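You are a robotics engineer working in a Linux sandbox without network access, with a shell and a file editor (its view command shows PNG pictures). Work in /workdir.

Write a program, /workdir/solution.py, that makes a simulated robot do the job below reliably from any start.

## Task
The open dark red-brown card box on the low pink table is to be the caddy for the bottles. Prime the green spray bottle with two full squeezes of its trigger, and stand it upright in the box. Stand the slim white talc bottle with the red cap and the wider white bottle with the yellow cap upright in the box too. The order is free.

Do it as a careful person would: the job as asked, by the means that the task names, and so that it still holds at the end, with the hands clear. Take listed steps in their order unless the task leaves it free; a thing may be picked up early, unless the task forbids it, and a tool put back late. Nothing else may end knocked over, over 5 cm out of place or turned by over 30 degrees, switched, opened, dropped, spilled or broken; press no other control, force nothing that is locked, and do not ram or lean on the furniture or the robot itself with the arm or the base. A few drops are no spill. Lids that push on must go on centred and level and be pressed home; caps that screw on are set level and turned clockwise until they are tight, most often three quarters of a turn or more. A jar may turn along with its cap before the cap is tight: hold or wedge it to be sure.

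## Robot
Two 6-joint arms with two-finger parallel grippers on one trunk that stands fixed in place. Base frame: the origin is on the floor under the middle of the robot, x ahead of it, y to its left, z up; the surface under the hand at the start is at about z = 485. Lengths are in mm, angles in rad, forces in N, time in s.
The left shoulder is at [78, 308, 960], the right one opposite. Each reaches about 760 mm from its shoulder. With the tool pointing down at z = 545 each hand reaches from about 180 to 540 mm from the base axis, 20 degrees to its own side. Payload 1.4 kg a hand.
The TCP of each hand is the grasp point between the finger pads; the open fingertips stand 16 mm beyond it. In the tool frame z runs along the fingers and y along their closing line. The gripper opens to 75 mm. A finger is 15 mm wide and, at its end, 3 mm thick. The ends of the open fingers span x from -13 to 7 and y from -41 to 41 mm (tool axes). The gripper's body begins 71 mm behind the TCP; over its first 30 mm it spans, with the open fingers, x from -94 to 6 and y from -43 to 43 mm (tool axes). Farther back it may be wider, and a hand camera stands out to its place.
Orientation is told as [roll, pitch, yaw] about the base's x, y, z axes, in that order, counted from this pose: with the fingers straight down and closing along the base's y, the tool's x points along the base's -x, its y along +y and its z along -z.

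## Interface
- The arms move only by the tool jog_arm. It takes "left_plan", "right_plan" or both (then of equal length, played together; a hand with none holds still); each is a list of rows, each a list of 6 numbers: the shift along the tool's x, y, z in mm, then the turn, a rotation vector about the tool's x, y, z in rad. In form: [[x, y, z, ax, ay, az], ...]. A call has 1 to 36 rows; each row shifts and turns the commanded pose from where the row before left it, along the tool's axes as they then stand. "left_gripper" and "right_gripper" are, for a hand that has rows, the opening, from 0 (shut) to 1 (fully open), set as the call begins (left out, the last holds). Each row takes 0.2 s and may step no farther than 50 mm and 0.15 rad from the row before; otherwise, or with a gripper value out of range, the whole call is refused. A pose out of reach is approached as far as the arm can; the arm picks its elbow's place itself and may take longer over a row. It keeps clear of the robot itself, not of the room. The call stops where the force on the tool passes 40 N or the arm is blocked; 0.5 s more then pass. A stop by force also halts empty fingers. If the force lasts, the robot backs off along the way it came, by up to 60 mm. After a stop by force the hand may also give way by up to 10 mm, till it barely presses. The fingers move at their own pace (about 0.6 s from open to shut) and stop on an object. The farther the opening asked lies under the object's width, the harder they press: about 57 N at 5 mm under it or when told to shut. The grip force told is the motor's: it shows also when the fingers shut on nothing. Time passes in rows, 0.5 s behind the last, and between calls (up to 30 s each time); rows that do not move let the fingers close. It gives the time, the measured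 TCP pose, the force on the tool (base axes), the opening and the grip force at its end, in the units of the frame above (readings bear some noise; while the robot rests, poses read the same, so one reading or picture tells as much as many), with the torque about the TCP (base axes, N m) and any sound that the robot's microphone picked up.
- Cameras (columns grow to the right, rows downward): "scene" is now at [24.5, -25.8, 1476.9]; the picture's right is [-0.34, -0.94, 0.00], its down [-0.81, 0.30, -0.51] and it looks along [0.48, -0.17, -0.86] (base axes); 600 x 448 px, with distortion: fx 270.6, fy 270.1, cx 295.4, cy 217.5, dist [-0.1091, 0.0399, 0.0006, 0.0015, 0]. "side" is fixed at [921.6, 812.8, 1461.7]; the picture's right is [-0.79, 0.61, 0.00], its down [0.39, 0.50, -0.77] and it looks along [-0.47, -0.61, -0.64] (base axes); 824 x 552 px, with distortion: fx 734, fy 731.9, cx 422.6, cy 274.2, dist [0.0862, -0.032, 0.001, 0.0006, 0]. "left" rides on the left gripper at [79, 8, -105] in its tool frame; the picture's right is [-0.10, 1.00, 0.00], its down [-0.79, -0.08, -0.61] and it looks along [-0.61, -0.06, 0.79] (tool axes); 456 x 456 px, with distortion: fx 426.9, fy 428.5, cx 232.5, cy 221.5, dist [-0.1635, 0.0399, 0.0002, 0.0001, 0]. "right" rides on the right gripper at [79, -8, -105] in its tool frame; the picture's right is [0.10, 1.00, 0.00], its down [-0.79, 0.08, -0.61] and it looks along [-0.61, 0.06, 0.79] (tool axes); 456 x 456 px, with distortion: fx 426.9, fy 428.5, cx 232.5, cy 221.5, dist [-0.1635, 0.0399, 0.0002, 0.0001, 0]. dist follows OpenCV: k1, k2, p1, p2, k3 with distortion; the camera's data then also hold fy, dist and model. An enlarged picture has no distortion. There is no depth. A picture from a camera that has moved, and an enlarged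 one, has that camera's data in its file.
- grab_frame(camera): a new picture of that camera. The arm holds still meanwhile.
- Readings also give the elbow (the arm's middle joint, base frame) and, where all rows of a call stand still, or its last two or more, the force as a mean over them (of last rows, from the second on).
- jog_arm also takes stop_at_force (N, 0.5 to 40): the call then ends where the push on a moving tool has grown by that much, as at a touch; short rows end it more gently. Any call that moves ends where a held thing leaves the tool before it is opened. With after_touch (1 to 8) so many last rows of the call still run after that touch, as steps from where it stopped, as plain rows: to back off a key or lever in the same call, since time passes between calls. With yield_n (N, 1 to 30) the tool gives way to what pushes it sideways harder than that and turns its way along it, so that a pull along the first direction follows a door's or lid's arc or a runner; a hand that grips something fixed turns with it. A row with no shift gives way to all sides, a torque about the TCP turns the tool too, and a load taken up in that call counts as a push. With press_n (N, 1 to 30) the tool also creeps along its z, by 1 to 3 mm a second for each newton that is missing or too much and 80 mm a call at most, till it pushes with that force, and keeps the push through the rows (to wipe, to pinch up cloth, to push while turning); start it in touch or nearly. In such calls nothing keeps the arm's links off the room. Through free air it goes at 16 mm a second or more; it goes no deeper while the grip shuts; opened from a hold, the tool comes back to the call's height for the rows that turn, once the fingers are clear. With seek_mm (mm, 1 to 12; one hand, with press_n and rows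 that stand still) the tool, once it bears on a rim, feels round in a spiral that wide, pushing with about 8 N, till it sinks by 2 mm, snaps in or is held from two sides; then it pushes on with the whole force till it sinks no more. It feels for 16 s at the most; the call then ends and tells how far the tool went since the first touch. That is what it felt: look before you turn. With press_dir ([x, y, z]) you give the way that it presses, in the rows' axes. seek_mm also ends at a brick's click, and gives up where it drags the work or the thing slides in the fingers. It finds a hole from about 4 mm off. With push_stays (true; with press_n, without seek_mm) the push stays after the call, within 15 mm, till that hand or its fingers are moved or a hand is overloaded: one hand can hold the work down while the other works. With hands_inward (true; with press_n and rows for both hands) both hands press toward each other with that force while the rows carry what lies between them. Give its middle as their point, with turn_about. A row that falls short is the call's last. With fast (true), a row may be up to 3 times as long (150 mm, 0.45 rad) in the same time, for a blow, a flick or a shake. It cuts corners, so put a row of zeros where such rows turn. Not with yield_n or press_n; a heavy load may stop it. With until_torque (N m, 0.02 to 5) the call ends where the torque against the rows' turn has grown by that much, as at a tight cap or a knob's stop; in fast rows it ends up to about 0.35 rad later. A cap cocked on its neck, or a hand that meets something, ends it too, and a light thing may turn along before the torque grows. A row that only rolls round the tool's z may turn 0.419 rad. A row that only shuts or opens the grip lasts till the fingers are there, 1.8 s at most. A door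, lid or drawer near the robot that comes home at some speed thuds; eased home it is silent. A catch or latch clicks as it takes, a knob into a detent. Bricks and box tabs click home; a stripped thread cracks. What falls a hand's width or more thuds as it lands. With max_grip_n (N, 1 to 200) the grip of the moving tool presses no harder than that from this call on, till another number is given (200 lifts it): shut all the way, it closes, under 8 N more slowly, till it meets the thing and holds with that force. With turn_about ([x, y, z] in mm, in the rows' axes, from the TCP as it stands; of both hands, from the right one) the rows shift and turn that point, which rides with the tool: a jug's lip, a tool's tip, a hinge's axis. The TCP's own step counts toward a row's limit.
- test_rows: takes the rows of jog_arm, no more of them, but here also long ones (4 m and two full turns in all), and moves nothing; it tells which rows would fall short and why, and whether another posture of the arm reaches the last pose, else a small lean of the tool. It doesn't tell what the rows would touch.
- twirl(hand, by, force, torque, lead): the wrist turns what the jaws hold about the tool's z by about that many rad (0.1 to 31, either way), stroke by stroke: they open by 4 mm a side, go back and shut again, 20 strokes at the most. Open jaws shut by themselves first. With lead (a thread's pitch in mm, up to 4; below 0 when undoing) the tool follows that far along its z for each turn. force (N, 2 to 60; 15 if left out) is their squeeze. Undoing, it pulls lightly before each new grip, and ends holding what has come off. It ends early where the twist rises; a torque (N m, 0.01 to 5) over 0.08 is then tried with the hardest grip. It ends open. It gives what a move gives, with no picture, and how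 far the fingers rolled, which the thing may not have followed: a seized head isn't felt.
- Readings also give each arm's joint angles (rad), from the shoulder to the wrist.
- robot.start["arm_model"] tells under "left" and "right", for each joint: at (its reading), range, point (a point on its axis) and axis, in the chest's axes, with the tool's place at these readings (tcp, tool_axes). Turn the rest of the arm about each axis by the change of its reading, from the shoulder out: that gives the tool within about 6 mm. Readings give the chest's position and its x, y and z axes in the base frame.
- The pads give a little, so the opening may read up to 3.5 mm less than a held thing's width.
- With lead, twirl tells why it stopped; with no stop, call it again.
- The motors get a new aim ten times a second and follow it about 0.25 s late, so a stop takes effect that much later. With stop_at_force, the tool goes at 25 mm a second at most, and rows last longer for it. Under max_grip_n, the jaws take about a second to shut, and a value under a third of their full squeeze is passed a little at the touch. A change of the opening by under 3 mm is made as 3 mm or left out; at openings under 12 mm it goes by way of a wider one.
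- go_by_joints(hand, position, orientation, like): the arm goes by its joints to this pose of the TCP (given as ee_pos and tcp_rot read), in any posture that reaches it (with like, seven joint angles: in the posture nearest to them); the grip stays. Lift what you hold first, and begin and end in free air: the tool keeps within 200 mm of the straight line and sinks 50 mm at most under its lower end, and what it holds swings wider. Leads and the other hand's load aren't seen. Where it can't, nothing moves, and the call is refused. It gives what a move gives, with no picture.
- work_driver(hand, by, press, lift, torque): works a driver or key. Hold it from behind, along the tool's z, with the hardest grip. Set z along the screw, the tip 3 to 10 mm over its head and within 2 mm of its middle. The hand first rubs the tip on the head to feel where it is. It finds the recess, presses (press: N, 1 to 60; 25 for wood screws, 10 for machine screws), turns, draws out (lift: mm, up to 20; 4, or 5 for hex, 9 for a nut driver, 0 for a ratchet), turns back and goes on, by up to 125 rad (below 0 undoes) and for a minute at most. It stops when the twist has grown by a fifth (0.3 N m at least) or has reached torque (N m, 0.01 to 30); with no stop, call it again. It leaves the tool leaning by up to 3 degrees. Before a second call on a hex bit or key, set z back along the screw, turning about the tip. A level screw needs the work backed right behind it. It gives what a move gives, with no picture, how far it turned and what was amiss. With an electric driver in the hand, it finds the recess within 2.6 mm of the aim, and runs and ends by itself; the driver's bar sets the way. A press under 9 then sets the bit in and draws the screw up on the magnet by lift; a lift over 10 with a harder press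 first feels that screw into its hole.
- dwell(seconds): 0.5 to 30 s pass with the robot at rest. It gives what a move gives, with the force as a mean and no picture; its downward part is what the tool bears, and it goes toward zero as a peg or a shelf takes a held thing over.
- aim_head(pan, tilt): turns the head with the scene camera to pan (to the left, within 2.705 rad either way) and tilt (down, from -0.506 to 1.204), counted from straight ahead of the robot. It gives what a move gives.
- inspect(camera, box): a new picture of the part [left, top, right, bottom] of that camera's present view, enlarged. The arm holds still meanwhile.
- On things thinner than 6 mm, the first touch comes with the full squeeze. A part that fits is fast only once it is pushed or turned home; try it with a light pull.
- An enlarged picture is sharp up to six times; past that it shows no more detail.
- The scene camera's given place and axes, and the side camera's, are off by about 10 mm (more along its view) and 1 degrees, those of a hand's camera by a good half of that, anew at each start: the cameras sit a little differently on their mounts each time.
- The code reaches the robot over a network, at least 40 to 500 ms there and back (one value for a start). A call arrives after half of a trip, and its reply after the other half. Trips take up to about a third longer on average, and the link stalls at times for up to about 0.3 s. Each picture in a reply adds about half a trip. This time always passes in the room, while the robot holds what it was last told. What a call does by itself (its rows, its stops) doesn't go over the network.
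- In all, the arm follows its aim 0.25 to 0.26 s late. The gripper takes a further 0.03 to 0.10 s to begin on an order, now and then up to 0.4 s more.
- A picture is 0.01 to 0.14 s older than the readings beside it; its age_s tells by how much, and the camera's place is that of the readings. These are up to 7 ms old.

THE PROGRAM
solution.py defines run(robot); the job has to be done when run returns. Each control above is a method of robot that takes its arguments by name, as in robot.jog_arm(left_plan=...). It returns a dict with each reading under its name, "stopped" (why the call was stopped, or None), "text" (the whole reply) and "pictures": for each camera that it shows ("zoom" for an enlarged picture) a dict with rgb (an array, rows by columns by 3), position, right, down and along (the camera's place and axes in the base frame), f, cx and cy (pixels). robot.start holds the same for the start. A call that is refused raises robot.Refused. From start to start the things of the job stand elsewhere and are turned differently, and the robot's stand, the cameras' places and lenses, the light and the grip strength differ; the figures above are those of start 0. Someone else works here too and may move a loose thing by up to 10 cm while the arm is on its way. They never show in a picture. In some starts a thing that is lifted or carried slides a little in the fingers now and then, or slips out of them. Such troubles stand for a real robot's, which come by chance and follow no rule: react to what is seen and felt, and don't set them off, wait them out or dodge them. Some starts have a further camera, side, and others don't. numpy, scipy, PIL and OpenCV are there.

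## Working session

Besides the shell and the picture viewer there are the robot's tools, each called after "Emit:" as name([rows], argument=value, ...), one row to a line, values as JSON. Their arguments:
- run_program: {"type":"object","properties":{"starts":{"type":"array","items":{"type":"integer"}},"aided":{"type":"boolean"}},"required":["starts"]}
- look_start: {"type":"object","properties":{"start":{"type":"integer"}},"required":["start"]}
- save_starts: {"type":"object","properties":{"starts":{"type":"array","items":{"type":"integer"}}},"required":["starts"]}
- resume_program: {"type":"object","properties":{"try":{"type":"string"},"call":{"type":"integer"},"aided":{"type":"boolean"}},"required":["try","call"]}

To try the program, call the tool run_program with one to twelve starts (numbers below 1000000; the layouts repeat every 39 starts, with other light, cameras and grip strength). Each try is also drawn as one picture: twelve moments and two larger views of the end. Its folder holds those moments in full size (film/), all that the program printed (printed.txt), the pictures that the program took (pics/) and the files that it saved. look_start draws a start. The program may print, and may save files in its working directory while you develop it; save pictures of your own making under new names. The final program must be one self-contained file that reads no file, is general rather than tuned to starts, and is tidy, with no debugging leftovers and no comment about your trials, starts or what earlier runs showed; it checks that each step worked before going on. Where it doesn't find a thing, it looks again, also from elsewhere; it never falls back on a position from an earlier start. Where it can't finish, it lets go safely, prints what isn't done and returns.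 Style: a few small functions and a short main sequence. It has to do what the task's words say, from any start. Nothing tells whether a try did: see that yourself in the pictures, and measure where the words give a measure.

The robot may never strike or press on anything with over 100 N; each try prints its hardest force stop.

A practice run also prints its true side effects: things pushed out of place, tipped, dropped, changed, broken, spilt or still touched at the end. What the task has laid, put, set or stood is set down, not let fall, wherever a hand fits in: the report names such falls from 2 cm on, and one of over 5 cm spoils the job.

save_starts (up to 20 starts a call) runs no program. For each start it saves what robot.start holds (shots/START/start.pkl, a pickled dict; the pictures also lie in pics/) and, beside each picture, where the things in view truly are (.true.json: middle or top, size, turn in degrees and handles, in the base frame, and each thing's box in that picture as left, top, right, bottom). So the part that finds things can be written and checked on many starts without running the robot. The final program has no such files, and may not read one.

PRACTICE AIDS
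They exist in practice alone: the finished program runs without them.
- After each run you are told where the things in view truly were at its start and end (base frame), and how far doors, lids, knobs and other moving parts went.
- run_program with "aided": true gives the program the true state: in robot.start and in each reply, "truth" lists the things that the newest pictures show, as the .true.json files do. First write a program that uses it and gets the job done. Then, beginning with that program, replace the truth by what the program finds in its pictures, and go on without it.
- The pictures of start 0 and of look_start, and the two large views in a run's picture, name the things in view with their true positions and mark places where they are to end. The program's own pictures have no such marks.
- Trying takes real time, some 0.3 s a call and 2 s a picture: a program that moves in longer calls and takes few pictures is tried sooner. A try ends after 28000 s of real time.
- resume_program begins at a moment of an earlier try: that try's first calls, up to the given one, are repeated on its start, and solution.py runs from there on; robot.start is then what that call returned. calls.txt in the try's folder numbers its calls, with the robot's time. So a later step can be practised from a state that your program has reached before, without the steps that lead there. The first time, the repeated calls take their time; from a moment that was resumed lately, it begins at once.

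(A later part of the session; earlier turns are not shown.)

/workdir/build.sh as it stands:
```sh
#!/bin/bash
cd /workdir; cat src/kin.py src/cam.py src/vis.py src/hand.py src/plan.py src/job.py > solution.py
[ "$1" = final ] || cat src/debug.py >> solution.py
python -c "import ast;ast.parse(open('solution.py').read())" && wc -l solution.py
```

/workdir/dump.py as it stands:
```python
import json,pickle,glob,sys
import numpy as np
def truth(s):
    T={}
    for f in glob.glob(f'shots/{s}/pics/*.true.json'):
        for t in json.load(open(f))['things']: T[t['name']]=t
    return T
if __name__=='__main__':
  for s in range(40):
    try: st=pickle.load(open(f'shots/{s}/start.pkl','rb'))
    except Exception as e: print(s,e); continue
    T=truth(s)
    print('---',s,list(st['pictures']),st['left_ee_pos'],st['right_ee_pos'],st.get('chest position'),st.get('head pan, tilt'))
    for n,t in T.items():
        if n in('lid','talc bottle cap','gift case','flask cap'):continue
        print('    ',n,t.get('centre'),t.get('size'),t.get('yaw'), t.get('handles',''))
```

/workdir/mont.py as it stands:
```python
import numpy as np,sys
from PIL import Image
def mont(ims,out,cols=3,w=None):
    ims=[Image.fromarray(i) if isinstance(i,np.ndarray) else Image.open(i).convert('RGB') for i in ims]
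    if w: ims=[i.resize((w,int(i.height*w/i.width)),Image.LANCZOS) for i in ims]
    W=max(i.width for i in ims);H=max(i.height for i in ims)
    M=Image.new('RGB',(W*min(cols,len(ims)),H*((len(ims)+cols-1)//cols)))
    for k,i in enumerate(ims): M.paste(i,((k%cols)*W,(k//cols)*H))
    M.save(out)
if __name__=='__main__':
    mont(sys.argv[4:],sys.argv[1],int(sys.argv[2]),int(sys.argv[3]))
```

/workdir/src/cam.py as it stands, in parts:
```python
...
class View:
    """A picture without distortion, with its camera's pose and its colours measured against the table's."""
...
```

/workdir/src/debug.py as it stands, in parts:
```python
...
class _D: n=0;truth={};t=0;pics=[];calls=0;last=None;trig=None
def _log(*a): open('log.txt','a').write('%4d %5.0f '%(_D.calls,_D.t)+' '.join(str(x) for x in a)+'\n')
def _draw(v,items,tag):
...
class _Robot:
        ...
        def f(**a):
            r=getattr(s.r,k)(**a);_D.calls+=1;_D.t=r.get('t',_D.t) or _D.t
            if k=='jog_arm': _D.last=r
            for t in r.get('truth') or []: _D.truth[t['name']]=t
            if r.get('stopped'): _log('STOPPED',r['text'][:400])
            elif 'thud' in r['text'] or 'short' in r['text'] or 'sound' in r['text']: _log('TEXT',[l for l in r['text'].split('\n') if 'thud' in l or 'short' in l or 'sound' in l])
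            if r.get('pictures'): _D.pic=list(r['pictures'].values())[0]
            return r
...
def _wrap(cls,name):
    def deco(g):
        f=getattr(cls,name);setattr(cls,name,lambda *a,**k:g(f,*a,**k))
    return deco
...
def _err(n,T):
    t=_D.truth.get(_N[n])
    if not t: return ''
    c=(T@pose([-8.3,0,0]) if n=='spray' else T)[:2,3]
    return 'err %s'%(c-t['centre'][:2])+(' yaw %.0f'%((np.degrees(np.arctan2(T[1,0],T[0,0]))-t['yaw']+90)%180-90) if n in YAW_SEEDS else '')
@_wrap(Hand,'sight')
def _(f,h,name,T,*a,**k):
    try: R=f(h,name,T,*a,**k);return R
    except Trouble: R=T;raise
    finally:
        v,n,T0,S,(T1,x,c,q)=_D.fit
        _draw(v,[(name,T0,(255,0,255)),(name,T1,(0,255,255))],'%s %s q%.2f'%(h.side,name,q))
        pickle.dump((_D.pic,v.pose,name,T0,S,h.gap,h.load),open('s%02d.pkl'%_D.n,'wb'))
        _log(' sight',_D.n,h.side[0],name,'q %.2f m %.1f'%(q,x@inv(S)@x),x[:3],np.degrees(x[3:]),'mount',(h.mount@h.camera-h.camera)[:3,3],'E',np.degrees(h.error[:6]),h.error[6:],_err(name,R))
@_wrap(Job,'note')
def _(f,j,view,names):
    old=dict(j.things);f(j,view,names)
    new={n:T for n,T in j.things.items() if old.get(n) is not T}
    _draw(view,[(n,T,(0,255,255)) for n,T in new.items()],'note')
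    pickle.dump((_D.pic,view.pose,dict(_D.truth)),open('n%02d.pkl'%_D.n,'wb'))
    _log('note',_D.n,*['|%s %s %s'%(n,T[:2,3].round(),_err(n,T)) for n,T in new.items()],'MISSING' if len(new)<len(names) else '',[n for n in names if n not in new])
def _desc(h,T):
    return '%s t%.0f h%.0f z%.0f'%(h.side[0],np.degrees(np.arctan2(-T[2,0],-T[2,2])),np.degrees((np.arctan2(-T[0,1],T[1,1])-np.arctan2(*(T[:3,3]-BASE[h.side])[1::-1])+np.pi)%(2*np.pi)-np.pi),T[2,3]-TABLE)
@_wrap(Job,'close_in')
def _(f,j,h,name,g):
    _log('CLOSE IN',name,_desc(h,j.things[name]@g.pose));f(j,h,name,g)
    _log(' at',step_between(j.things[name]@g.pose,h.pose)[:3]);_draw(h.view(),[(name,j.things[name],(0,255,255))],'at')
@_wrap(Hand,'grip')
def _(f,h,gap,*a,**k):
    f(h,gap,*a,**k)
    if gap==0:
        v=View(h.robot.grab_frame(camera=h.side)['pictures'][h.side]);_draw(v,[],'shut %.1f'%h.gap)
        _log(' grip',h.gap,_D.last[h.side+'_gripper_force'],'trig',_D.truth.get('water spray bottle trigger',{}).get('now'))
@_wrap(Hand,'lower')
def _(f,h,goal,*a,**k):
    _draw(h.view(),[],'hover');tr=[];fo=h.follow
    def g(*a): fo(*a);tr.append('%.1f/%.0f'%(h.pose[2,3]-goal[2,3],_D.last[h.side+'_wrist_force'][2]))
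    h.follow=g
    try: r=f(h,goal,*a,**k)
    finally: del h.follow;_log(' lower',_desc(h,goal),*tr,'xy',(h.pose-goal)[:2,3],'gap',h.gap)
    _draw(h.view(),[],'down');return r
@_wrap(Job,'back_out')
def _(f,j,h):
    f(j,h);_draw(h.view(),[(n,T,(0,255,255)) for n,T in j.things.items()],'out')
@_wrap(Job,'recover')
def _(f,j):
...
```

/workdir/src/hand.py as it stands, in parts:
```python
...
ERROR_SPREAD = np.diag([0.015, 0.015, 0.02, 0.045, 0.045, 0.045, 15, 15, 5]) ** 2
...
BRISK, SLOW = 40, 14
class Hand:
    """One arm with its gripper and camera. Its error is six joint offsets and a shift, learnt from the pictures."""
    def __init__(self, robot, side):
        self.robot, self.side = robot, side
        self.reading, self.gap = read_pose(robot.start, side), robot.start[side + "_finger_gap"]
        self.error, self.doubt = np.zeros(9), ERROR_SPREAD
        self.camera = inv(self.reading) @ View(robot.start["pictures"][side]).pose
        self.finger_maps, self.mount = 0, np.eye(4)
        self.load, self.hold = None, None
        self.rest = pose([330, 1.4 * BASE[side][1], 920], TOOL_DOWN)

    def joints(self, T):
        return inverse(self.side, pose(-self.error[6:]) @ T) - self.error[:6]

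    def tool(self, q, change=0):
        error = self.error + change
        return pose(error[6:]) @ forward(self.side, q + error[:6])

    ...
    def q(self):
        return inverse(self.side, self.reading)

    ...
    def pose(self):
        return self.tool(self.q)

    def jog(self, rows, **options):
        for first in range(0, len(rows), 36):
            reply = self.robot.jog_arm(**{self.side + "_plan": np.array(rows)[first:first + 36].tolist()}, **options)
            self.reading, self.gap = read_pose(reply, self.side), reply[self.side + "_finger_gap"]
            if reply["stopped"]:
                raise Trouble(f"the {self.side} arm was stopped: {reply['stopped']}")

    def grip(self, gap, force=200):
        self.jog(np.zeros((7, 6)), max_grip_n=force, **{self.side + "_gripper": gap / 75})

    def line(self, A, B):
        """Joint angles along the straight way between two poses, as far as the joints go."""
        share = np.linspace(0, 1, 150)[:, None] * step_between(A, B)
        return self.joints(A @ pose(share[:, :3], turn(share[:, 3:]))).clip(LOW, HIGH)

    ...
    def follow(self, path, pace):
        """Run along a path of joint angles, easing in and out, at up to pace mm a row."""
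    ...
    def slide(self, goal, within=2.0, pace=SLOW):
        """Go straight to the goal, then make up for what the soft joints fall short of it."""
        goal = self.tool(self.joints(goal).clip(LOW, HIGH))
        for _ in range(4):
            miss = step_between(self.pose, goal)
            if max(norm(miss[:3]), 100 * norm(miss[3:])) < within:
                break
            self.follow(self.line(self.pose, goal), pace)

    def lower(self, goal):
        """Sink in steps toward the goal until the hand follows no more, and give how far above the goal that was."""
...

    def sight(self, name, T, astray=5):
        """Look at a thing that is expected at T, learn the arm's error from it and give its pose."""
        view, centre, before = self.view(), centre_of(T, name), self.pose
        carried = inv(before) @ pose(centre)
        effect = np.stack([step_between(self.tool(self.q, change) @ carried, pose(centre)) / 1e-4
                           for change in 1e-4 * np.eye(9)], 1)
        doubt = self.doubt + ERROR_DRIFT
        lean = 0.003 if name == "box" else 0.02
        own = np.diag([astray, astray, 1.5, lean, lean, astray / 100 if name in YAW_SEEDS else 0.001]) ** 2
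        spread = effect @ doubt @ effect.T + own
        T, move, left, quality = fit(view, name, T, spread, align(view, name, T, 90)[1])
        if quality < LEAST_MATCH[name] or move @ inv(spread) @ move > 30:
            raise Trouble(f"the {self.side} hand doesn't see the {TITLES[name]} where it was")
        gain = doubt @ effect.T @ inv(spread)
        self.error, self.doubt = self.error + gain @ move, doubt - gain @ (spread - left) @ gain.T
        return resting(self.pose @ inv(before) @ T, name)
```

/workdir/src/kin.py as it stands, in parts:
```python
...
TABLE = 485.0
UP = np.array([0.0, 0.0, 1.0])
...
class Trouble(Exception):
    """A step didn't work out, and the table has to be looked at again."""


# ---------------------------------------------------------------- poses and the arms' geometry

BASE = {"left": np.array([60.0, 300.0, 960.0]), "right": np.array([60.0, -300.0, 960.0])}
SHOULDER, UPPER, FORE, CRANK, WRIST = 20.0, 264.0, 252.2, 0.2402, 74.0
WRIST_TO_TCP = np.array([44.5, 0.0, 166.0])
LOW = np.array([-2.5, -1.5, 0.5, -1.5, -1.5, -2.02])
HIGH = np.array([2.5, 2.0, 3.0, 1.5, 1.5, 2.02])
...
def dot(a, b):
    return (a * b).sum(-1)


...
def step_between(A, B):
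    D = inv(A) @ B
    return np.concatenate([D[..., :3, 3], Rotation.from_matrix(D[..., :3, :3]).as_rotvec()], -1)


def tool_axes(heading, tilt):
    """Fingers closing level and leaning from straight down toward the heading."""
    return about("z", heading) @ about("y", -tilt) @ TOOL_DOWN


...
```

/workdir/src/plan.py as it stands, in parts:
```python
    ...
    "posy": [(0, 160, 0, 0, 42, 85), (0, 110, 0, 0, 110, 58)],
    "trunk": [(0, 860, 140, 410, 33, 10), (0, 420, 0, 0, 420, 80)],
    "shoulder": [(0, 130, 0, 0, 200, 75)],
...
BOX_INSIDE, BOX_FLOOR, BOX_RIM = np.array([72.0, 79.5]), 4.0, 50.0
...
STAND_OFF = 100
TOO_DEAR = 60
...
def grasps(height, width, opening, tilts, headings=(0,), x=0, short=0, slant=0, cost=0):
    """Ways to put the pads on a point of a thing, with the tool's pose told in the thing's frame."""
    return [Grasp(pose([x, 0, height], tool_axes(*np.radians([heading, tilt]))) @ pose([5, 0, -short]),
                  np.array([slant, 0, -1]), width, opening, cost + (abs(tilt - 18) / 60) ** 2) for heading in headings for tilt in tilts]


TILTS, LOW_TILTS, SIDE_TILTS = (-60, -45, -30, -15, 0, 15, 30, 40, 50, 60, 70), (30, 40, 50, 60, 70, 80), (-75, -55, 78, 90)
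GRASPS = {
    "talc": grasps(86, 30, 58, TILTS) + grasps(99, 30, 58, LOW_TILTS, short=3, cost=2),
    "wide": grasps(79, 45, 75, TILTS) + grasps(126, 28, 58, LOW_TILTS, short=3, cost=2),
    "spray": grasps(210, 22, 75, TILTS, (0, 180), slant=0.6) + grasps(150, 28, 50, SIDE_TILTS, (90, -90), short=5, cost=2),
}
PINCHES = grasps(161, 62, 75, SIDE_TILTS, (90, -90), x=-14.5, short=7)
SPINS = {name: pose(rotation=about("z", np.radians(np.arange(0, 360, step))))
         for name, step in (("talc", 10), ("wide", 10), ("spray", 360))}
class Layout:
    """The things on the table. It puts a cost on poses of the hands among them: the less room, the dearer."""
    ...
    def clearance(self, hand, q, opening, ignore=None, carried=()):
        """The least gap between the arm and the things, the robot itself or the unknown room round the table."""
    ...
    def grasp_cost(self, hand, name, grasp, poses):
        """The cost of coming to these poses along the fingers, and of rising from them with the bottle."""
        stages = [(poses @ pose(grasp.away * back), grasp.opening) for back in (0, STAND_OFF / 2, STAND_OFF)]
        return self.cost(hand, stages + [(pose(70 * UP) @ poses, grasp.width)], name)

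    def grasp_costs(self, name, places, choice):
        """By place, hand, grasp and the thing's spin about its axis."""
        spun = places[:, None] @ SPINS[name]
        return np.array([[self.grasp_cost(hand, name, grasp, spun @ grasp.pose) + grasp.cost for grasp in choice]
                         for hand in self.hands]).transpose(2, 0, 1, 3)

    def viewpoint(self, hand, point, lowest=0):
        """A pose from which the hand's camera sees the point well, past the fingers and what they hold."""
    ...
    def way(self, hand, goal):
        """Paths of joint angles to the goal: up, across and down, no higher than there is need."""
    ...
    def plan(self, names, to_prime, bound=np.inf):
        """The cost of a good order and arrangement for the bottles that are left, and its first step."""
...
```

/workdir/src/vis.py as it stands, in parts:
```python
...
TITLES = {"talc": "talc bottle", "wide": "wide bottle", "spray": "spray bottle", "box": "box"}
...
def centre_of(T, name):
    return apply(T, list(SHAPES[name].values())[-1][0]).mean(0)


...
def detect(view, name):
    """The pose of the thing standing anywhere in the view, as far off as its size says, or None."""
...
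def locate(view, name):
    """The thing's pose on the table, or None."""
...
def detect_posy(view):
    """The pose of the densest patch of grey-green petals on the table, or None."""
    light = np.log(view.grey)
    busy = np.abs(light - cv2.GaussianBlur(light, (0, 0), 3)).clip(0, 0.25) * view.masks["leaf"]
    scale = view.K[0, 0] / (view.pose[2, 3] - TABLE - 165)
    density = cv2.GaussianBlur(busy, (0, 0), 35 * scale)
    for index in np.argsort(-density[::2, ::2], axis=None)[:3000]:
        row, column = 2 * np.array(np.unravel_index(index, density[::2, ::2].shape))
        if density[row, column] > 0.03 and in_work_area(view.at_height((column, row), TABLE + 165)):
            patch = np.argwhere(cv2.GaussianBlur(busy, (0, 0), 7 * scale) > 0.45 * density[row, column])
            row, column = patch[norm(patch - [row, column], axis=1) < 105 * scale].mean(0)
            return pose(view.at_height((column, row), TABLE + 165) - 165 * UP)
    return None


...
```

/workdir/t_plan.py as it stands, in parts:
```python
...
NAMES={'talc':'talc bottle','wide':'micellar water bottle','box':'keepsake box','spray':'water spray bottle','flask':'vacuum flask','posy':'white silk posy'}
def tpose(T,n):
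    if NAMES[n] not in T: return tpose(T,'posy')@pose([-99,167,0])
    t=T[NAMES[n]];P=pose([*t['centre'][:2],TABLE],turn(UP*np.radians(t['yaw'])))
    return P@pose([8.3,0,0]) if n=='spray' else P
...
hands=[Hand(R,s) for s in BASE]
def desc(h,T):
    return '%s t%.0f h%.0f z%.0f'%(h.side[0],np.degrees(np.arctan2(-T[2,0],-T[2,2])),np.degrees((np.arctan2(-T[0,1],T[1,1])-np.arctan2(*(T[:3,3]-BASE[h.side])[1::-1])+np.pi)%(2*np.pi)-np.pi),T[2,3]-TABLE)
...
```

```bash
cd /workdir; export OMP_NUM_THREADS=1; sed -i 's/,False)/)/g' t_map.py; cat >> t_map.py <<'E'
E
python t_map.py 12 29 31 34 22 37 20 32; cat > t_x.py <<'E'
exec(open('t_plan.py').read().split("if __name__")[0])
for s in (12,29,31,34,22,37,20,32):
    T=truth(s);th={n:tpose(T,n) for n in NAMES};sp=[tuple(t[:2,3]) for t in th.values()]
    del th['talc'],th['wide']
    P=Layout(hands,th,sp);n='spray'
    c=P.grasp_costs(n,th[n][None],GRASPS[n])[0,:,:,0]
    print(s,th[n][:2,3],np.degrees(np.arctan2(th[n][1,0],th[n][0,0])).round(),'box',th['box'][:2,3])
    for hi,h in enumerate(hands):
        for gi in np.argsort(c[hi])[:2]:
            g=GRASPS[n][gi];W=th[n]@g.pose
            stages=[W@pose(g.away*b) for b in (0,50,100)]+[pose(70*UP)@W]
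            print('  ',desc(h,W),'%.0f'%c[hi,gi],[ (int(np.argmin(np.minimum(q-LOW,HIGH-q))),round(float(np.minimum(q-LOW,HIGH-q).min()),2),int(P.clearance(h,q[None],g.opening,n)[0])) for q in map(h.joints,stages)])
E
python t_x.py
```

```text
12 take [10000.3 10000.1] pinch [10001.  10001.1]
172
29 take [10000.3 10000.1] pinch [10001.  10001.1]
58
31 take [10000.3 10000.1] pinch [10001.  10001.1]
331
34 take [10000.2 10000.1] pinch [10001.      1.5]
317
22 take [0.4 1.3] pinch [10001.2 10001.7]
75
37 take [    0.2 10000.2] pinch [10001.7 10001.2]
223
20 take [    3.7 10000.1] pinch [    1.7 10001.2]
287
32 take [    3.2 10000.2] pinch [    1.2 10001.1]
335
12 [588.7 155.7] -92.0 box [ 626. -143.]
   l t15 h-77 z209 10000 [(2, -0.26, -24), (2, -0.26, -9), (2, -0.26, 14), (2, -0.26, 19)]
   l t-0 h-77 z210 10000 [(2, -0.26, -3), (2, -0.26, 27), (2, -0.26, 47), (2, -0.26, 45)]
   r t15 h48 z209 10000 [(2, -0.26, 86), (2, -0.26, 94), (2, -0.26, 121), (2, -0.26, 112)]
   r t30 h48 z208 10000 [(2, -0.26, 100), (2, -0.26, 76), (2, -0.26, 78), (2, -0.26, 100)]
29 [625.4 132.7] -94.0 box [532.  10.]
   l t15 h-78 z209 10000 [(2, -0.26, -34), (2, -0.26, -11), (2, -0.26, 10), (2, -0.26, 15)]
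   l t-0 h-78 z210 10000 [(2, -0.26, -15), (2, -0.26, 25), (2, -0.26, 39), (2, -0.26, 42)]
   r t15 h49 z209 10000 [(2, -0.26, 55), (2, -0.26, 66), (2, -0.26, 42), (2, -0.26, 90)]
   r t30 h49 z208 10000 [(2, -0.26, 43), (2, -0.26, 42), (2, -0.26, 10), (2, -0.26, 73)]
31 [624.6 110.3] 86.0 box [ 626. -185.]
   l t15 h-76 z209 10000 [(2, -0.26, -35), (2, -0.26, -11), (2, -0.26, 12), (2, -0.26, 15)]
   l t-0 h-76 z210 10000 [(2, -0.26, -17), (2, -0.26, 25), (2, -0.26, 40), (2, -0.26, 42)]
   r t15 h50 z209 10000 [(2, -0.26, 75), (2, -0.26, 93), (2, -0.26, 121), (2, -0.26, 109)]
   r t30 h50 z208 10000 [(2, -0.26, 98), (2, -0.26, 87), (2, -0.26, 87), (2, -0.26, 97)]
34 [602.   95.3] 90.0 box [ 626. -200.]
   l t15 h-70 z209 10000 [(2, -0.26, -30), (2, -0.26, -10), (2, -0.26, 10), (2, -0.26, 16)]
   l t-0 h-70 z210 10000 [(2, -0.26, -13), (2, -0.26, 25), (2, -0.26, 39), (2, -0.26, 43)]
   r t15 h54 z209 10000 [(2, -0.26, 84), (2, -0.26, 100), (2, -0.26, 123), (2, -0.26, 110)]
   r t30 h54 z208 10000 [(2, -0.26, 103), (2, -0.26, 88), (2, -0.26, 88), (2, -0.26, 102)]
22 [615.3 132.9] 28.0 box [661. -67.]
   l t40 h45 z207 0 [(2, 0.54, 72), (2, 0.81, 99), (4, 0.9, 108), (2, 0.55, 72)]
   l t50 h45 z206 1 [(2, 0.73, 78), (4, 0.79, 107), (4, 0.74, 102), (2, 0.77, 78)]
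   r t70 h-10 z205 1 [(2, 0.29, 81), (1, 0.58, 78), (3, 0.49, 34), (2, 0.48, 81)]
   r t60 h-10 z206 21 [(2, 0.03, 82), (1, 0.66, 104), (1, 0.81, 87), (2, 0.24, 82)]
37 [527.1 160. ] -14.0 box [ 658. -104.]
   l t15 h3 z209 0 [(2, 0.81, 52), (3, 1.08, 51), (3, 1.08, 40), (2, 0.79, 52)]
   l t30 h3 z208 0 [(1, 1.04, 57), (2, 1.01, 44), (2, 0.77, 30), (2, 1.21, 57)]
   r t15 h-59 z209 10000 [(2, -0.26, 106), (2, -0.26, 115), (2, -0.26, 95), (2, -0.26, 108)]
   r t30 h-59 z208 10000 [(2, -0.26, 113), (2, -0.26, 88), (2, -0.26, 65), (2, -0.26, 114)]
20 [284.1 373.3] 31.0 box [556.  96.]
   l t-55 h-77 z157 4 [(1, 0.55, 88), (3, 0.44, 98), (3, 0.25, 107), (3, 0.56, 88)]
   l t-15 h13 z211 49 [(2, 0.94, 2), (2, 0.85, 25), (3, 0.68, 27), (3, 0.77, 10)]
   r t15 h-41 z209 10000 [(2, -0.26, -1), (2, -0.26, -32), (2, -0.26, -38), (2, -0.26, -38)]
   r t30 h-41 z208 10000 [(2, -0.26, 4), (2, -0.26, -17), (2, -0.26, -32), (2, -0.26, -13)]
32 [662.   64.3] 90.0 box [ 657. -183.]
   l t78 h22 z146 3 [(1, 0.32, 56), (3, 0.35, 66), (3, 0.2, 76), (3, 0.56, 62)]
   l t15 h-69 z209 10000 [(2, -0.26, -43), (2, -0.26, -12), (2, -0.26, 3), (2, -0.26, 11)]
   r t15 h59 z209 10000 [(2, -0.26, 72), (2, -0.26, 86), (2, -0.26, 111), (2, -0.26, 108)]
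   r t30 h59 z208 10000 [(2, -0.26, 73), (2, -0.26, 64), (2, -0.26, 86), (2, -0.26, 96)]
```

View /workdir/pics/z.png

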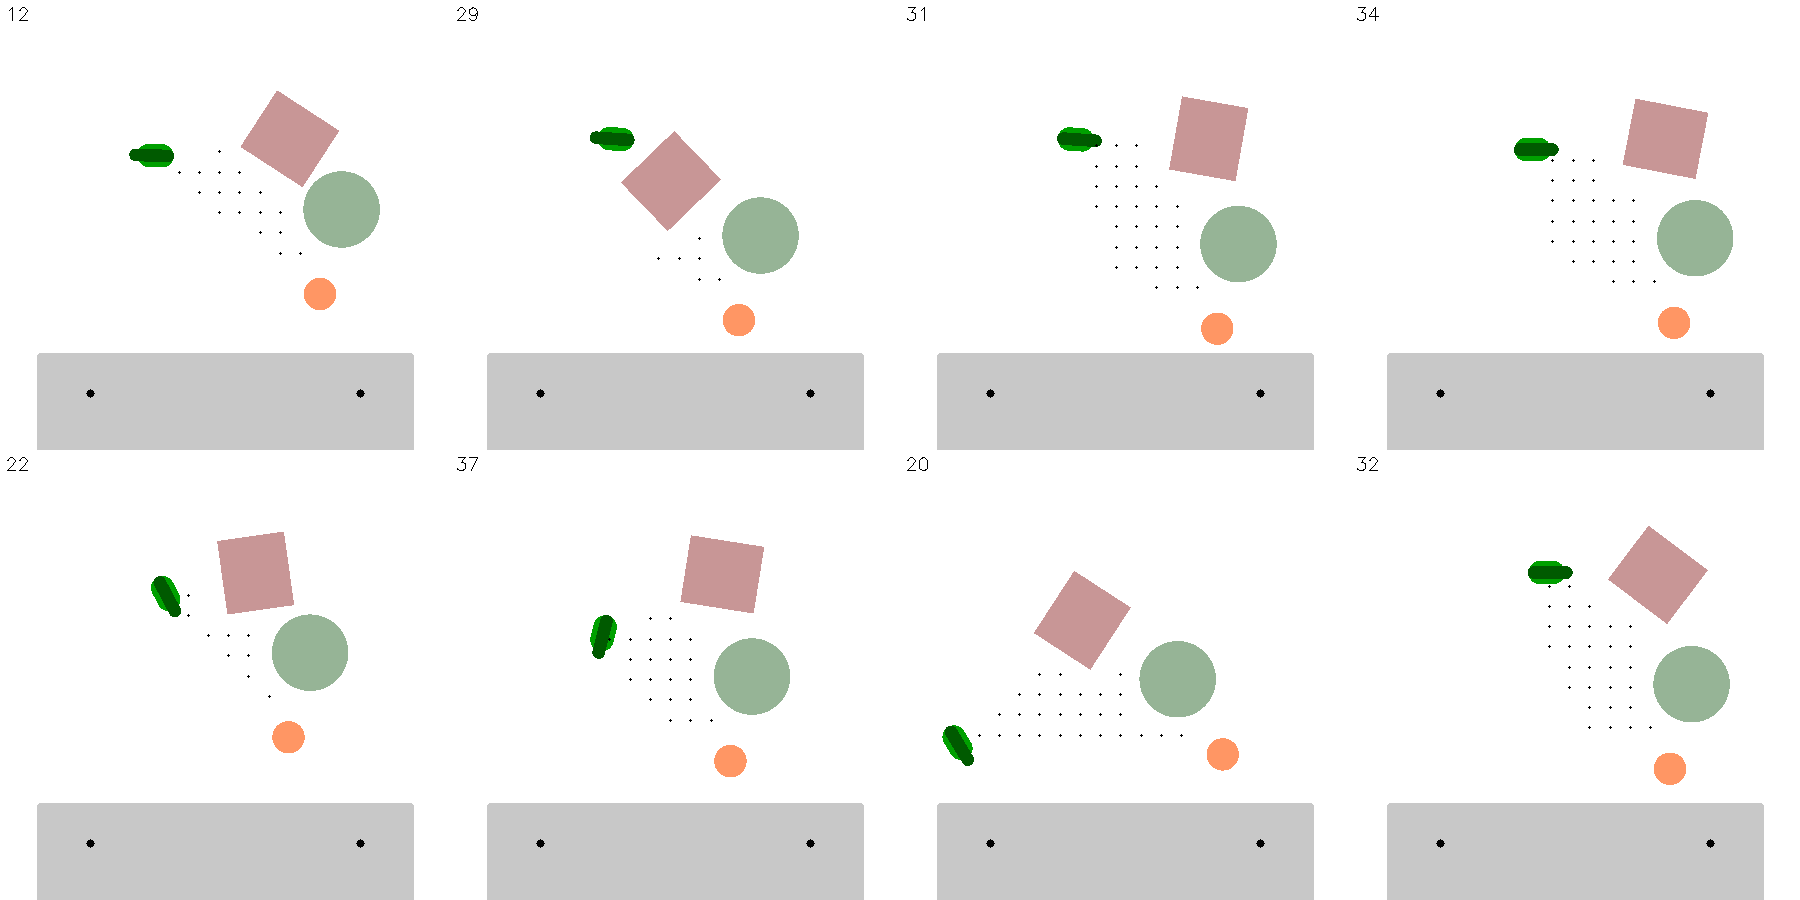

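```bash
cd /workdir; export OMP_NUM_THREADS=1; cat > t_x.py <<'E'
exec(open('t_plan.py').read().split("if __name__")[0])
for s in (12,29,31,34):
    T=truth(s);th={n:tpose(T,n) for n in NAMES};sp=[tuple(t[:2,3]) for t in th.values()]
    del th['talc'],th['wide']
    P=Layout(hands,th,sp);n='spray';h=hands[0];print(s)
    for g in grasps(150, 28, 50, (45,55,65,78), (90, -90), short=5):
        W=th[n]@g.pose
        if W[0,2]<0: continue
        stages=[W@pose(g.away*b) for b in (0,35,70,100)]+[pose(70*UP)@W]
        print('  ',desc(h,W),[ (int(np.argmin(np.minimum(q-LOW,HIGH-q))),round(float(np.minimum(q-LOW,HIGH-q).min()),2),int(P.clearance(h,q[None],g.opening,n)[0])) for q in map(h.joints,stages)])
E
python t_x.py
```

```text
12
   l t45 h13 z150 [(1, 0.77, 55), (1, 0.9, 60), (3, 1.0, 58), (2, 0.97, 61), (1, 0.99, 62)]
   l t55 h13 z149 [(1, 0.73, 53), (3, 0.67, 51), (3, 0.62, 52), (3, 0.58, 50), (3, 0.86, 57)]
   l t65 h13 z148 [(3, 0.43, 51), (3, 0.33, 50), (3, 0.24, 47), (3, 0.17, 44), (3, 0.52, 53)]
   l t78 h13 z146 [(3, 0.07, 46), (3, -0.06, 45), (3, -0.18, 41), (3, -0.28, 38), (3, 0.12, 48)]
29
   l t45 h13 z150 [(1, 0.67, 56), (1, 0.81, 63), (1, 0.94, 61), (1, 1.05, 61), (1, 0.87, 64)]
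   l t55 h13 z149 [(1, 0.66, 53), (1, 0.78, 52), (3, 0.75, 56), (3, 0.71, 54), (1, 0.88, 60)]
   l t65 h13 z148 [(3, 0.59, 38), (3, 0.48, 51), (3, 0.39, 50), (3, 0.32, 49), (3, 0.67, 56)]
   l t78 h13 z146 [(3, 0.23, 15), (3, 0.1, 40), (3, -0.02, 47), (3, -0.13, 44), (3, 0.27, 50)]
31
   l t45 h15 z150 [(1, 0.65, 59), (1, 0.79, 66), (1, 0.92, 67), (1, 1.03, 66), (1, 0.85, 68)]
   l t55 h15 z149 [(1, 0.64, 58), (1, 0.77, 58), (3, 0.79, 63), (3, 0.75, 62), (1, 0.86, 65)]
   l t65 h15 z148 [(1, 0.58, 48), (3, 0.52, 57), (3, 0.43, 57), (3, 0.36, 57), (3, 0.7, 56)]
   l t78 h15 z146 [(3, 0.26, 49), (3, 0.14, 52), (3, 0.02, 55), (3, -0.08, 54), (3, 0.3, 55)]
34
   l t45 h21 z150 [(1, 0.68, 68), (1, 0.82, 70), (1, 0.95, 80), (1, 1.06, 82), (1, 0.89, 77)]
   l t55 h21 z149 [(1, 0.67, 68), (1, 0.79, 71), (3, 0.81, 72), (3, 0.78, 80), (1, 0.89, 76)]
   l t65 h21 z148 [(1, 0.6, 59), (3, 0.52, 68), (3, 0.45, 74), (3, 0.39, 76), (3, 0.69, 67)]
   l t78 h21 z146 [(3, 0.24, 56), (3, 0.13, 63), (3, 0.02, 70), (3, -0.06, 75), (3, 0.28, 69)]
```

```bash
cd /workdir; mkdir -p old; cp -r src old/src_a; python - <<'E'
import re
def sub(f,a,b):
    s=open(f).read(); assert s.count(a)==1,(f,a,s.count(a)); open(f,'w').write(s.replace(a,b))
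sub('src/kin.py','''    """A step didn't work out, and the table has to be looked at again."""
''','''    """A step didn't work out, and the table has to be looked at again."""


def require(condition, complaint):
    if not condition:
        raise Trouble(complaint)
''')
sub('src/plan.py','''grasps(150, 28, 50, SIDE_TILTS, (90, -90), short=5, cost=2)''','''grasps(148, 28, 48, (67, *SIDE_TILTS), (90, -90), short=7, cost=4)''')
sub('src/plan.py','''PINCHES = grasps(161, 62, 75, SIDE_TILTS, (90, -90), x=-14.5, short=7)''','''PINCHES = grasps(159, 62, 75, SIDE_TILTS, (90, -90), x=-14.5, short=7)''')
sub('src/plan.py','''"trunk": [(0, 860, 140, 410, 33, 10), (0, 420, 0, 0, 420, 80)],''','''"trunk": [(0, 860, 140, 410, 33, 10), (0, 420, 110, 380, 420, 10)],''')
sub('src/hand.py','''        self.load, self.hold = None, None
''','''        self.load = self.hold = None
''')
sub('src/hand.py','''            if reply["stopped"]:
                raise Trouble(f"the {self.side} arm was stopped: {reply['stopped']}")

    def grip(self, gap, force=200):
        self.jog(np.zeros((7, 6)), max_grip_n=force, **{self.side + "_gripper": gap / 75})
''','''            require(not reply["stopped"], f"the {self.side} arm was stopped: {reply['stopped']}")

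    def grip(self, gap, force=200, aside=0):
        """Set the fingers' gap, while the hand moves aside along their closing line."""
        rows = [[0, aside / 2, 0, 0, 0, 0]] * 2 + [[0] * 6] * (5 if gap == 0 else 2)
        self.jog(rows, max_grip_n=force, **{self.side + "_gripper": gap / 75})
''')
sub('src/hand.py','''        """Go straight to the goal, then make up for what the soft joints fall short of it."""
        goal = self.tool(self.joints(goal).clip(LOW, HIGH))
        for _ in range(4):
            miss = step_between(self.pose, goal)
            if max(norm(miss[:3]), 100 * norm(miss[3:])) < within:
                break
            self.follow(self.line(self.pose, goal), pace)
''','''        """Go straight to the goal, then make up for what the soft joints fall short of it."""
        goal = self.tool(self.joints(goal).clip(LOW, HIGH))
        for _ in range(4):
            if apart(self.pose, goal) < within:
                break
            self.follow(self.line(self.pose, goal), pace)
''')
sub('src/kin.py','''def tool_axes(''','''def apart(A, B):
    """How far two poses differ, a turn counting as what it does at a hand's length."""
    step = step_between(A, B)
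    return max(norm(step[:3]), 100 * norm(step[3:]))


def tool_axes(''')
sub('src/hand.py','''    def sight(self, name, T, astray=5):
        """Look at a thing that is expected at T, learn the arm's error from it and give its pose."""''','''    def sight(self, name, T, astray):
        """Look for a thing that should stand near T. Learn the arm's error from it and give its pose, or None."""''')
sub('src/hand.py','''            raise Trouble(f"the {self.side} hand doesn't see the {TITLES[name]} where it was")
''','''            return None
''')
E
cat > src/job.py <<'E'


# ---------------------------------------------------------------- the job

BOTTLES = ("wide", "talc", "spray")
SQUEEZES = 2
SEARCH_POINTS = [(220, -200), (190, -300), (240, 40), (380, -320), (300, 250), (500, -100), (550, 250)]
HOVER = pose(75 * UP)


class Job:
    def __init__(self, robot):
        self.robot, self.hands = robot, [Hand(robot, side) for side in BASE]
        self.things, self.spots, self.squeezes = {}, [], 0
        self.head_error, self.unsearched, self.last_pick = None, {"flask"}, None

    @property
    def layout(self):
        return Layout(self.hands, self.things, self.spots)

    def travel(self, hand, goal):
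        for path in self.layout.way(hand, goal):
            if np.ptp(path, axis=0).max() > 0.01:
                hand.follow(path, BRISK)
                hand.slide(hand.tool(path[-1]), within=6)

    def park(self, but=None):
        for hand in self.hands:
            if hand is not but and apart(hand.pose, hand.rest) > 50:
                self.travel(hand, hand.rest)

    def sees(self, hand, name, astray=5):
        """Whether the hand's camera finds the thing standing about where it should; if so, its pose is updated."""
        T = hand.sight(name, self.things[name], astray)
        if T is not None:
            self.things[name] = T
        return T is not None

    def finds(self, hand, name, astray=5):
        """The same, from a good viewpoint."""
        self.park(but=hand)
        self.travel(hand, self.layout.viewpoint(hand, centre_of(self.things[name], name)))
        return self.sees(hand, name, astray)

    def overview(self):
        """The head camera's view of the table, its place corrected by how large the box looks."""
        self.park()
        self.robot.aim_head(pan=0, tilt=1.15)
        camera = self.robot.start["pictures"]["scene"]
        middle, half = np.array([camera["cx"], camera["cy"]]), camera["f"] * np.array([0.66, 0.49])
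        box = np.r_[np.maximum(middle - half, 0), np.minimum(middle + half, camera["rgb"].shape[1::-1])]
        view = View(self.robot.inspect(camera="scene", box=box.astype(int).tolist())["pictures"]["zoom"])
        if self.head_error is None and (T := detect(view, "box")) is not None:
            self.head_error = (TABLE - T[2, 3]) / view.pose[2, 2]
        view.pose = view.pose @ pose([0, 0, self.head_error or 0])
        return view

    def note(self, view, names):
        """Enter those of the things that the view shows, and give their names."""
        found = {name: T for name in names if (T := locate(view, name)) is not None}
        for name, T in found.items():
            if name not in self.things or apart(self.things[name], T) > 12:
                self.things[name] = T
                self.spots.append(T[:2, 3])
        return set(found)

    def hand_for(self, y):
        return self.hands[int(y < 100)]

    def confirm(self, names):
        """Look at these things from near by, and forget those that aren't there."""
        for name in sorted(names):
            if not self.finds(self.hand_for(self.things[name][1, 3]), name, astray=25):
                del self.things[name]

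    def survey(self):
        """Map the table with the head camera, and with the hands' cameras where that doesn't do."""
        needed = {"box", *BOTTLES}
        seen = self.note(self.overview(), needed | {"posy"} | self.unsearched)
        for hand in self.hands:
            if hand.doubt is ERROR_SPREAD and "box" in seen:
                require(self.finds(hand, "box"), "the box isn't where it was")
        self.confirm(set(self.things) & (needed - seen | self.unsearched))
        for x, y in SEARCH_POINTS:
            if missing := (needed | self.unsearched) - set(self.things):
                hand = self.hand_for(y)
                self.park(but=hand)
                self.travel(hand, self.layout.viewpoint(hand, np.array([x, y, TABLE + 100]), TABLE + 350))
                self.confirm(self.note(hand.view(), missing))
        self.unsearched = set()

    def left_over(self):
        """The bottles that aren't known to stand in the box."""
        return [name for name in BOTTLES if name not in self.things or "box" not in self.things
                or np.any(np.abs((inv(self.things["box"]) @ self.things[name])[:2, 3]) > BOX_INSIDE)]

    def next_step(self):
        names = [name for name in self.left_over() if name in self.things and "box" in self.things]
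        return self.layout.plan(names, self.squeezes < SQUEEZES)[1]

    def approach(self, hand, name, grasp):
        """Come to within sight and a straight way of the grasp."""
        require(self.finds(hand, name), f"the {TITLES[name]} isn't where it was")
        poses = (self.things[name] @ grasp.pose)[None]
        require(self.layout.grasp_cost(hand, name, grasp, poses)[0] < TOO_DEAR, f"the {TITLES[name]} is out of reach that way")
        self.travel(hand, poses[0] @ pose(grasp.away * STAND_OFF))

    def close_in(self, hand, name, grasp, astray=5):
        """Bring the open fingers round the thing, looking at it on the way."""
        for back in (45, 0):
            require(self.sees(hand, name, astray), f"the {TITLES[name]} isn't where it was")
            if back:
                hand.grip(grasp.opening)
            goal = self.things[name] @ grasp.pose @ pose(grasp.away * back)
            hand.slide(goal, within=1.5)
            require(apart(hand.pose, goal) < 6, f"the hand doesn't get to the {TITLES[name]}")

    def back_out(self, hand, away):
        hand.slide(hand.pose @ pose(away * STAND_OFF), within=8)
        hand.grip(75)

    def squeeze(self, hand):
        """Press the trigger home and let it go, in stages and with the finger behind the collar standing still."""
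        tailward = np.sign(dot(hand.pose[:3, 1], self.things["spray"][:3, 0]))
        for gap, aside in ((63, 0), (56, 3), (50, 3), (0, 0)):
            hand.grip(gap, force=30, aside=aside * tailward)
        pressed = hand.gap
        for gap, aside in ((55, -3), (62, -3), (75, 0)):
            hand.grip(gap, aside=aside * tailward)
        require(40 < pressed < 55, f"the trigger wasn't pressed home: the fingers stopped {pressed:.0f} mm apart")

    def prime(self, step):
        self.approach(step.hand, "spray", step.grasp)
        while self.squeezes < SQUEEZES:
            self.close_in(step.hand, "spray", step.grasp, astray=10 if self.squeezes else 5)
            self.squeeze(step.hand)
            self.squeezes += 1
            self.back_out(step.hand, step.grasp.away)

    def pick(self, hand, name, grasp):
        self.approach(hand, name, grasp)
        self.close_in(hand, name, grasp)
        hand.grip(0)
        require(abs(hand.gap - grasp.width) < 6, f"the fingers didn't get the {TITLES[name]}")
        hand.load, hand.hold, self.last_pick = name, inv(grasp.pose), (grasp, self.things.pop(name))
        hand.slide(HOVER @ hand.pose, within=8)

    def hover(self, hand, grasp, place):
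        """Carry the bottle to above the place, turned as suits the arm best, and give the place so turned."""
        places = place @ SPINS[hand.load]
        costs = self.layout.grasp_cost(hand, hand.load, grasp, places @ grasp.pose)
        require(costs.min() < 2 * TOO_DEAR, f"there is no room to put the {TITLES[hand.load]} down")
        self.travel(hand, HOVER @ places[np.argmin(costs)] @ grasp.pose)
        return places[np.argmin(costs)]

    def set_down(self, hand, grasp, place):
        name = hand.load
        hand.slide(HOVER @ place @ grasp.pose)
        require(-15 < hand.lower(place @ grasp.pose) < 25, f"the {TITLES[name]} didn't come down where it should")
        hand.grip(grasp.opening)
        hand.load, self.things[name] = None, place
        self.back_out(hand, grasp.away)
        require(self.sees(hand, name, astray=8), f"the {TITLES[name]} doesn't stand where it was put")

    def shift(self, step):
        self.pick(step.hand, step.name, step.grasp)
        self.set_down(step.hand, step.grasp, self.hover(step.hand, step.grasp, step.place))

    def stow(self, step):
        hand = step.hand
        self.pick(hand, step.name, step.grasp)
        for _ in range(2):
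            require(self.finds(hand, "box"), "the box isn't where it was")
            slot = inv(self.things["box"]) @ self.hover(hand, step.grasp, self.things["box"] @ step.place)
            if self.sees(hand, "box", astray=3):
                break
        self.set_down(hand, step.grasp, self.things["box"] @ slot)

    def let_go(self):
        """Put a held bottle back where it came from, and draw the hands away from the things."""
        for hand in self.hands:
            if hand.load and hand.gap > 12:
                grasp, origin = self.last_pick
                self.travel(hand, HOVER @ origin @ grasp.pose)
                self.set_down(hand, grasp, origin)
            elif hand.pose[2, 3] < TABLE + 300:
                hand.grip(75)
                self.back_out(hand, -UP)
            hand.load = None
            hand.grip(75)


def run(robot):
    job = Job(robot)
    for _ in range(20):
        try:
            job.let_go()
            job.survey()
            step = job.next_step()
            if step is None:
                break
            getattr(job, step.action)(step)
        except (Trouble, robot.Refused) as trouble:
            print(trouble)
    job.park()
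    print("not done:", job.left_over())
E
python - <<'E'
s=open('/workdir/src/debug.py').read()
a=s.index("@_wrap(Hand,'sight')");
s=s[:a]+'''@_wrap(Hand,'sight')
def _(f,h,name,T,*a,**k):
    R=f(h,name,T,*a,**k)
    v,n,T0,S,(T1,x,c,q)=_D.fit
    _draw(v,[(name,T0,(255,0,255)),(name,T1,(0,255,255))],'%s %s q%.2f'%(h.side,name,q))
    pickle.dump((_D.pic,v.pose,name,T0,S,h.gap,h.load),open('s%02d.pkl'%_D.n,'wb'))
    _log(' sight',_D.n,h.side[0],name,'UNSEEN' if R is None else '','q %.2f m %.1f'%(q,x@inv(S)@x),x[:3],np.degrees(x[3:]),'E',np.degrees(h.error[:6]),h.error[6:],_err(name,T if R is None else R))
    return R
@_wrap(Job,'note')
def _(f,j,view,names):
    r=f(j,view,names)
    new={n:j.things[n] for n in sorted(r)}
    _draw(view,[(n,T,(0,255,255)) for n,T in new.items()],'note')
    pickle.dump((_D.pic,view.pose,dict(_D.truth)),open('n%02d.pkl'%_D.n,'wb'))
    _log('note',_D.n,*['|%s %s %s'%(n,T[:2,3].round(),_err(n,T)) for n,T in new.items()],'MISSING' if len(new)<len(names) else '',[n for n in names if n not in new])
    return r
def _desc(h,T):
    return '%s t%.0f h%.0f z%.0f'%(h.side[0],np.degrees(np.arctan2(-T[2,0],-T[2,2])),np.degrees((np.arctan2(-T[0,1],T[1,1])-np.arctan2(*(T[:3,3]-BASE[h.side])[1::-1])+np.pi)%(2*np.pi)-np.pi),T[2,3]-TABLE)
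@_wrap(Job,'next_step')
def _(f,j):
    st=f(j)
    _log('STEP',st and '%s %s %s'%(st.action,st.name,_desc(st.hand,j.things[st.name]@st.grasp.pose)));return st
@_wrap(Job,'close_in')
def _(f,j,h,name,g,**k):
    f(j,h,name,g,**k)
    _log(' at',step_between(j.things[name]@g.pose,h.pose)[:3]);_draw(_raw(h),[(name,j.things[name],(0,255,255))],'at')
def _raw(h):
    v=View(h.robot.grab_frame(camera=h.side)['pictures'][h.side]);v.pose=h.pose@h.mount@h.camera;return v
@_wrap(Hand,'grip')
def _(f,h,gap,*a,**k):
    f(h,gap,*a,**k)
    if gap==0:
        _draw(_raw(h),[],'shut %.1f'%h.gap)
        _log(' grip',h.gap,_D.last[h.side+'_gripper_force'],'trig',_D.truth.get('water spray bottle trigger',{}).get('now'))
@_wrap(Hand,'lower')
def _(f,h,goal,*a,**k):
    tr=[];fo=h.follow
    def g(*a): fo(*a);tr.append('%.0f/%.0f'%(h.pose[2,3]-goal[2,3],_D.last[h.side+'_wrist_force'][2]))
    h.follow=g
    try: r=f(h,goal,*a,**k)
    finally: del h.follow;_log(' lower',_desc(h,goal),*tr,'xy',(h.pose-goal)[:2,3],'gap',h.gap)
    _draw(_raw(h),[],'down');return r
_require=require
def require(c,m):
    if not c: _log('TROUBLE',m)
    _require(c,m)
_run=run
def run(robot):
    _run(_Robot(robot));_log('END')
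'''
open('/workdir/src/debug.py','w').write(s)
E
./build.sh; export OMP_NUM_THREADS=1; python t_plan.py "(12,29,22)" & python t_plan.py "(31,34,37)"; wait
```

```text
1034 solution.py
12 |34 stow w r t40 h-21 z76 |28 stow t r t50 h-26 z82 |20 shift s l t67 h13 z146 |5 prime s l t78 h-48 z156 |3 stow s r t30 h-29 z208 4s
31 |37 stow w r t30 h-9 z76 |31 shift t l t40 h-55 z83 |26 stow t r t15 h-1 z85 |18 shift s l t67 h15 z146 |4 prime s r t78 h-34 z156 |3 stow s r t30 h56 z208 15s
29 |39 stow w l t30 h-1 z76 |33 stow t l t40 h-47 z83 |27 shift s l t67 h13 z146 |10 prime s l t-55 h113 z167 |8 stow s r t-30 h106 z212 13s
34 |31 stow w r t30 h-20 z76 |26 stow t r t15 h-80 z85 |19 shift s l t67 h21 z146 |5 prime s r t78 h-36 z156 |4 stow s r t40 h54 z207 4s
22 |43 stow t r t50 h-46 z82 |37 stow w r t60 h-25 z123 |22 shift s l t40 h45 z207 |15 prime s r t-55 h115 z167 |10 stow s r t40 h27 z207 22s
37 |47 stow w r t40 h-35 z125 |35 stow t l t60 h-63 z82 |18 shift s l t15 h3 z209 |13 prime s r t78 h-40 z156 |10 stow s r t40 h52 z207 22s
```

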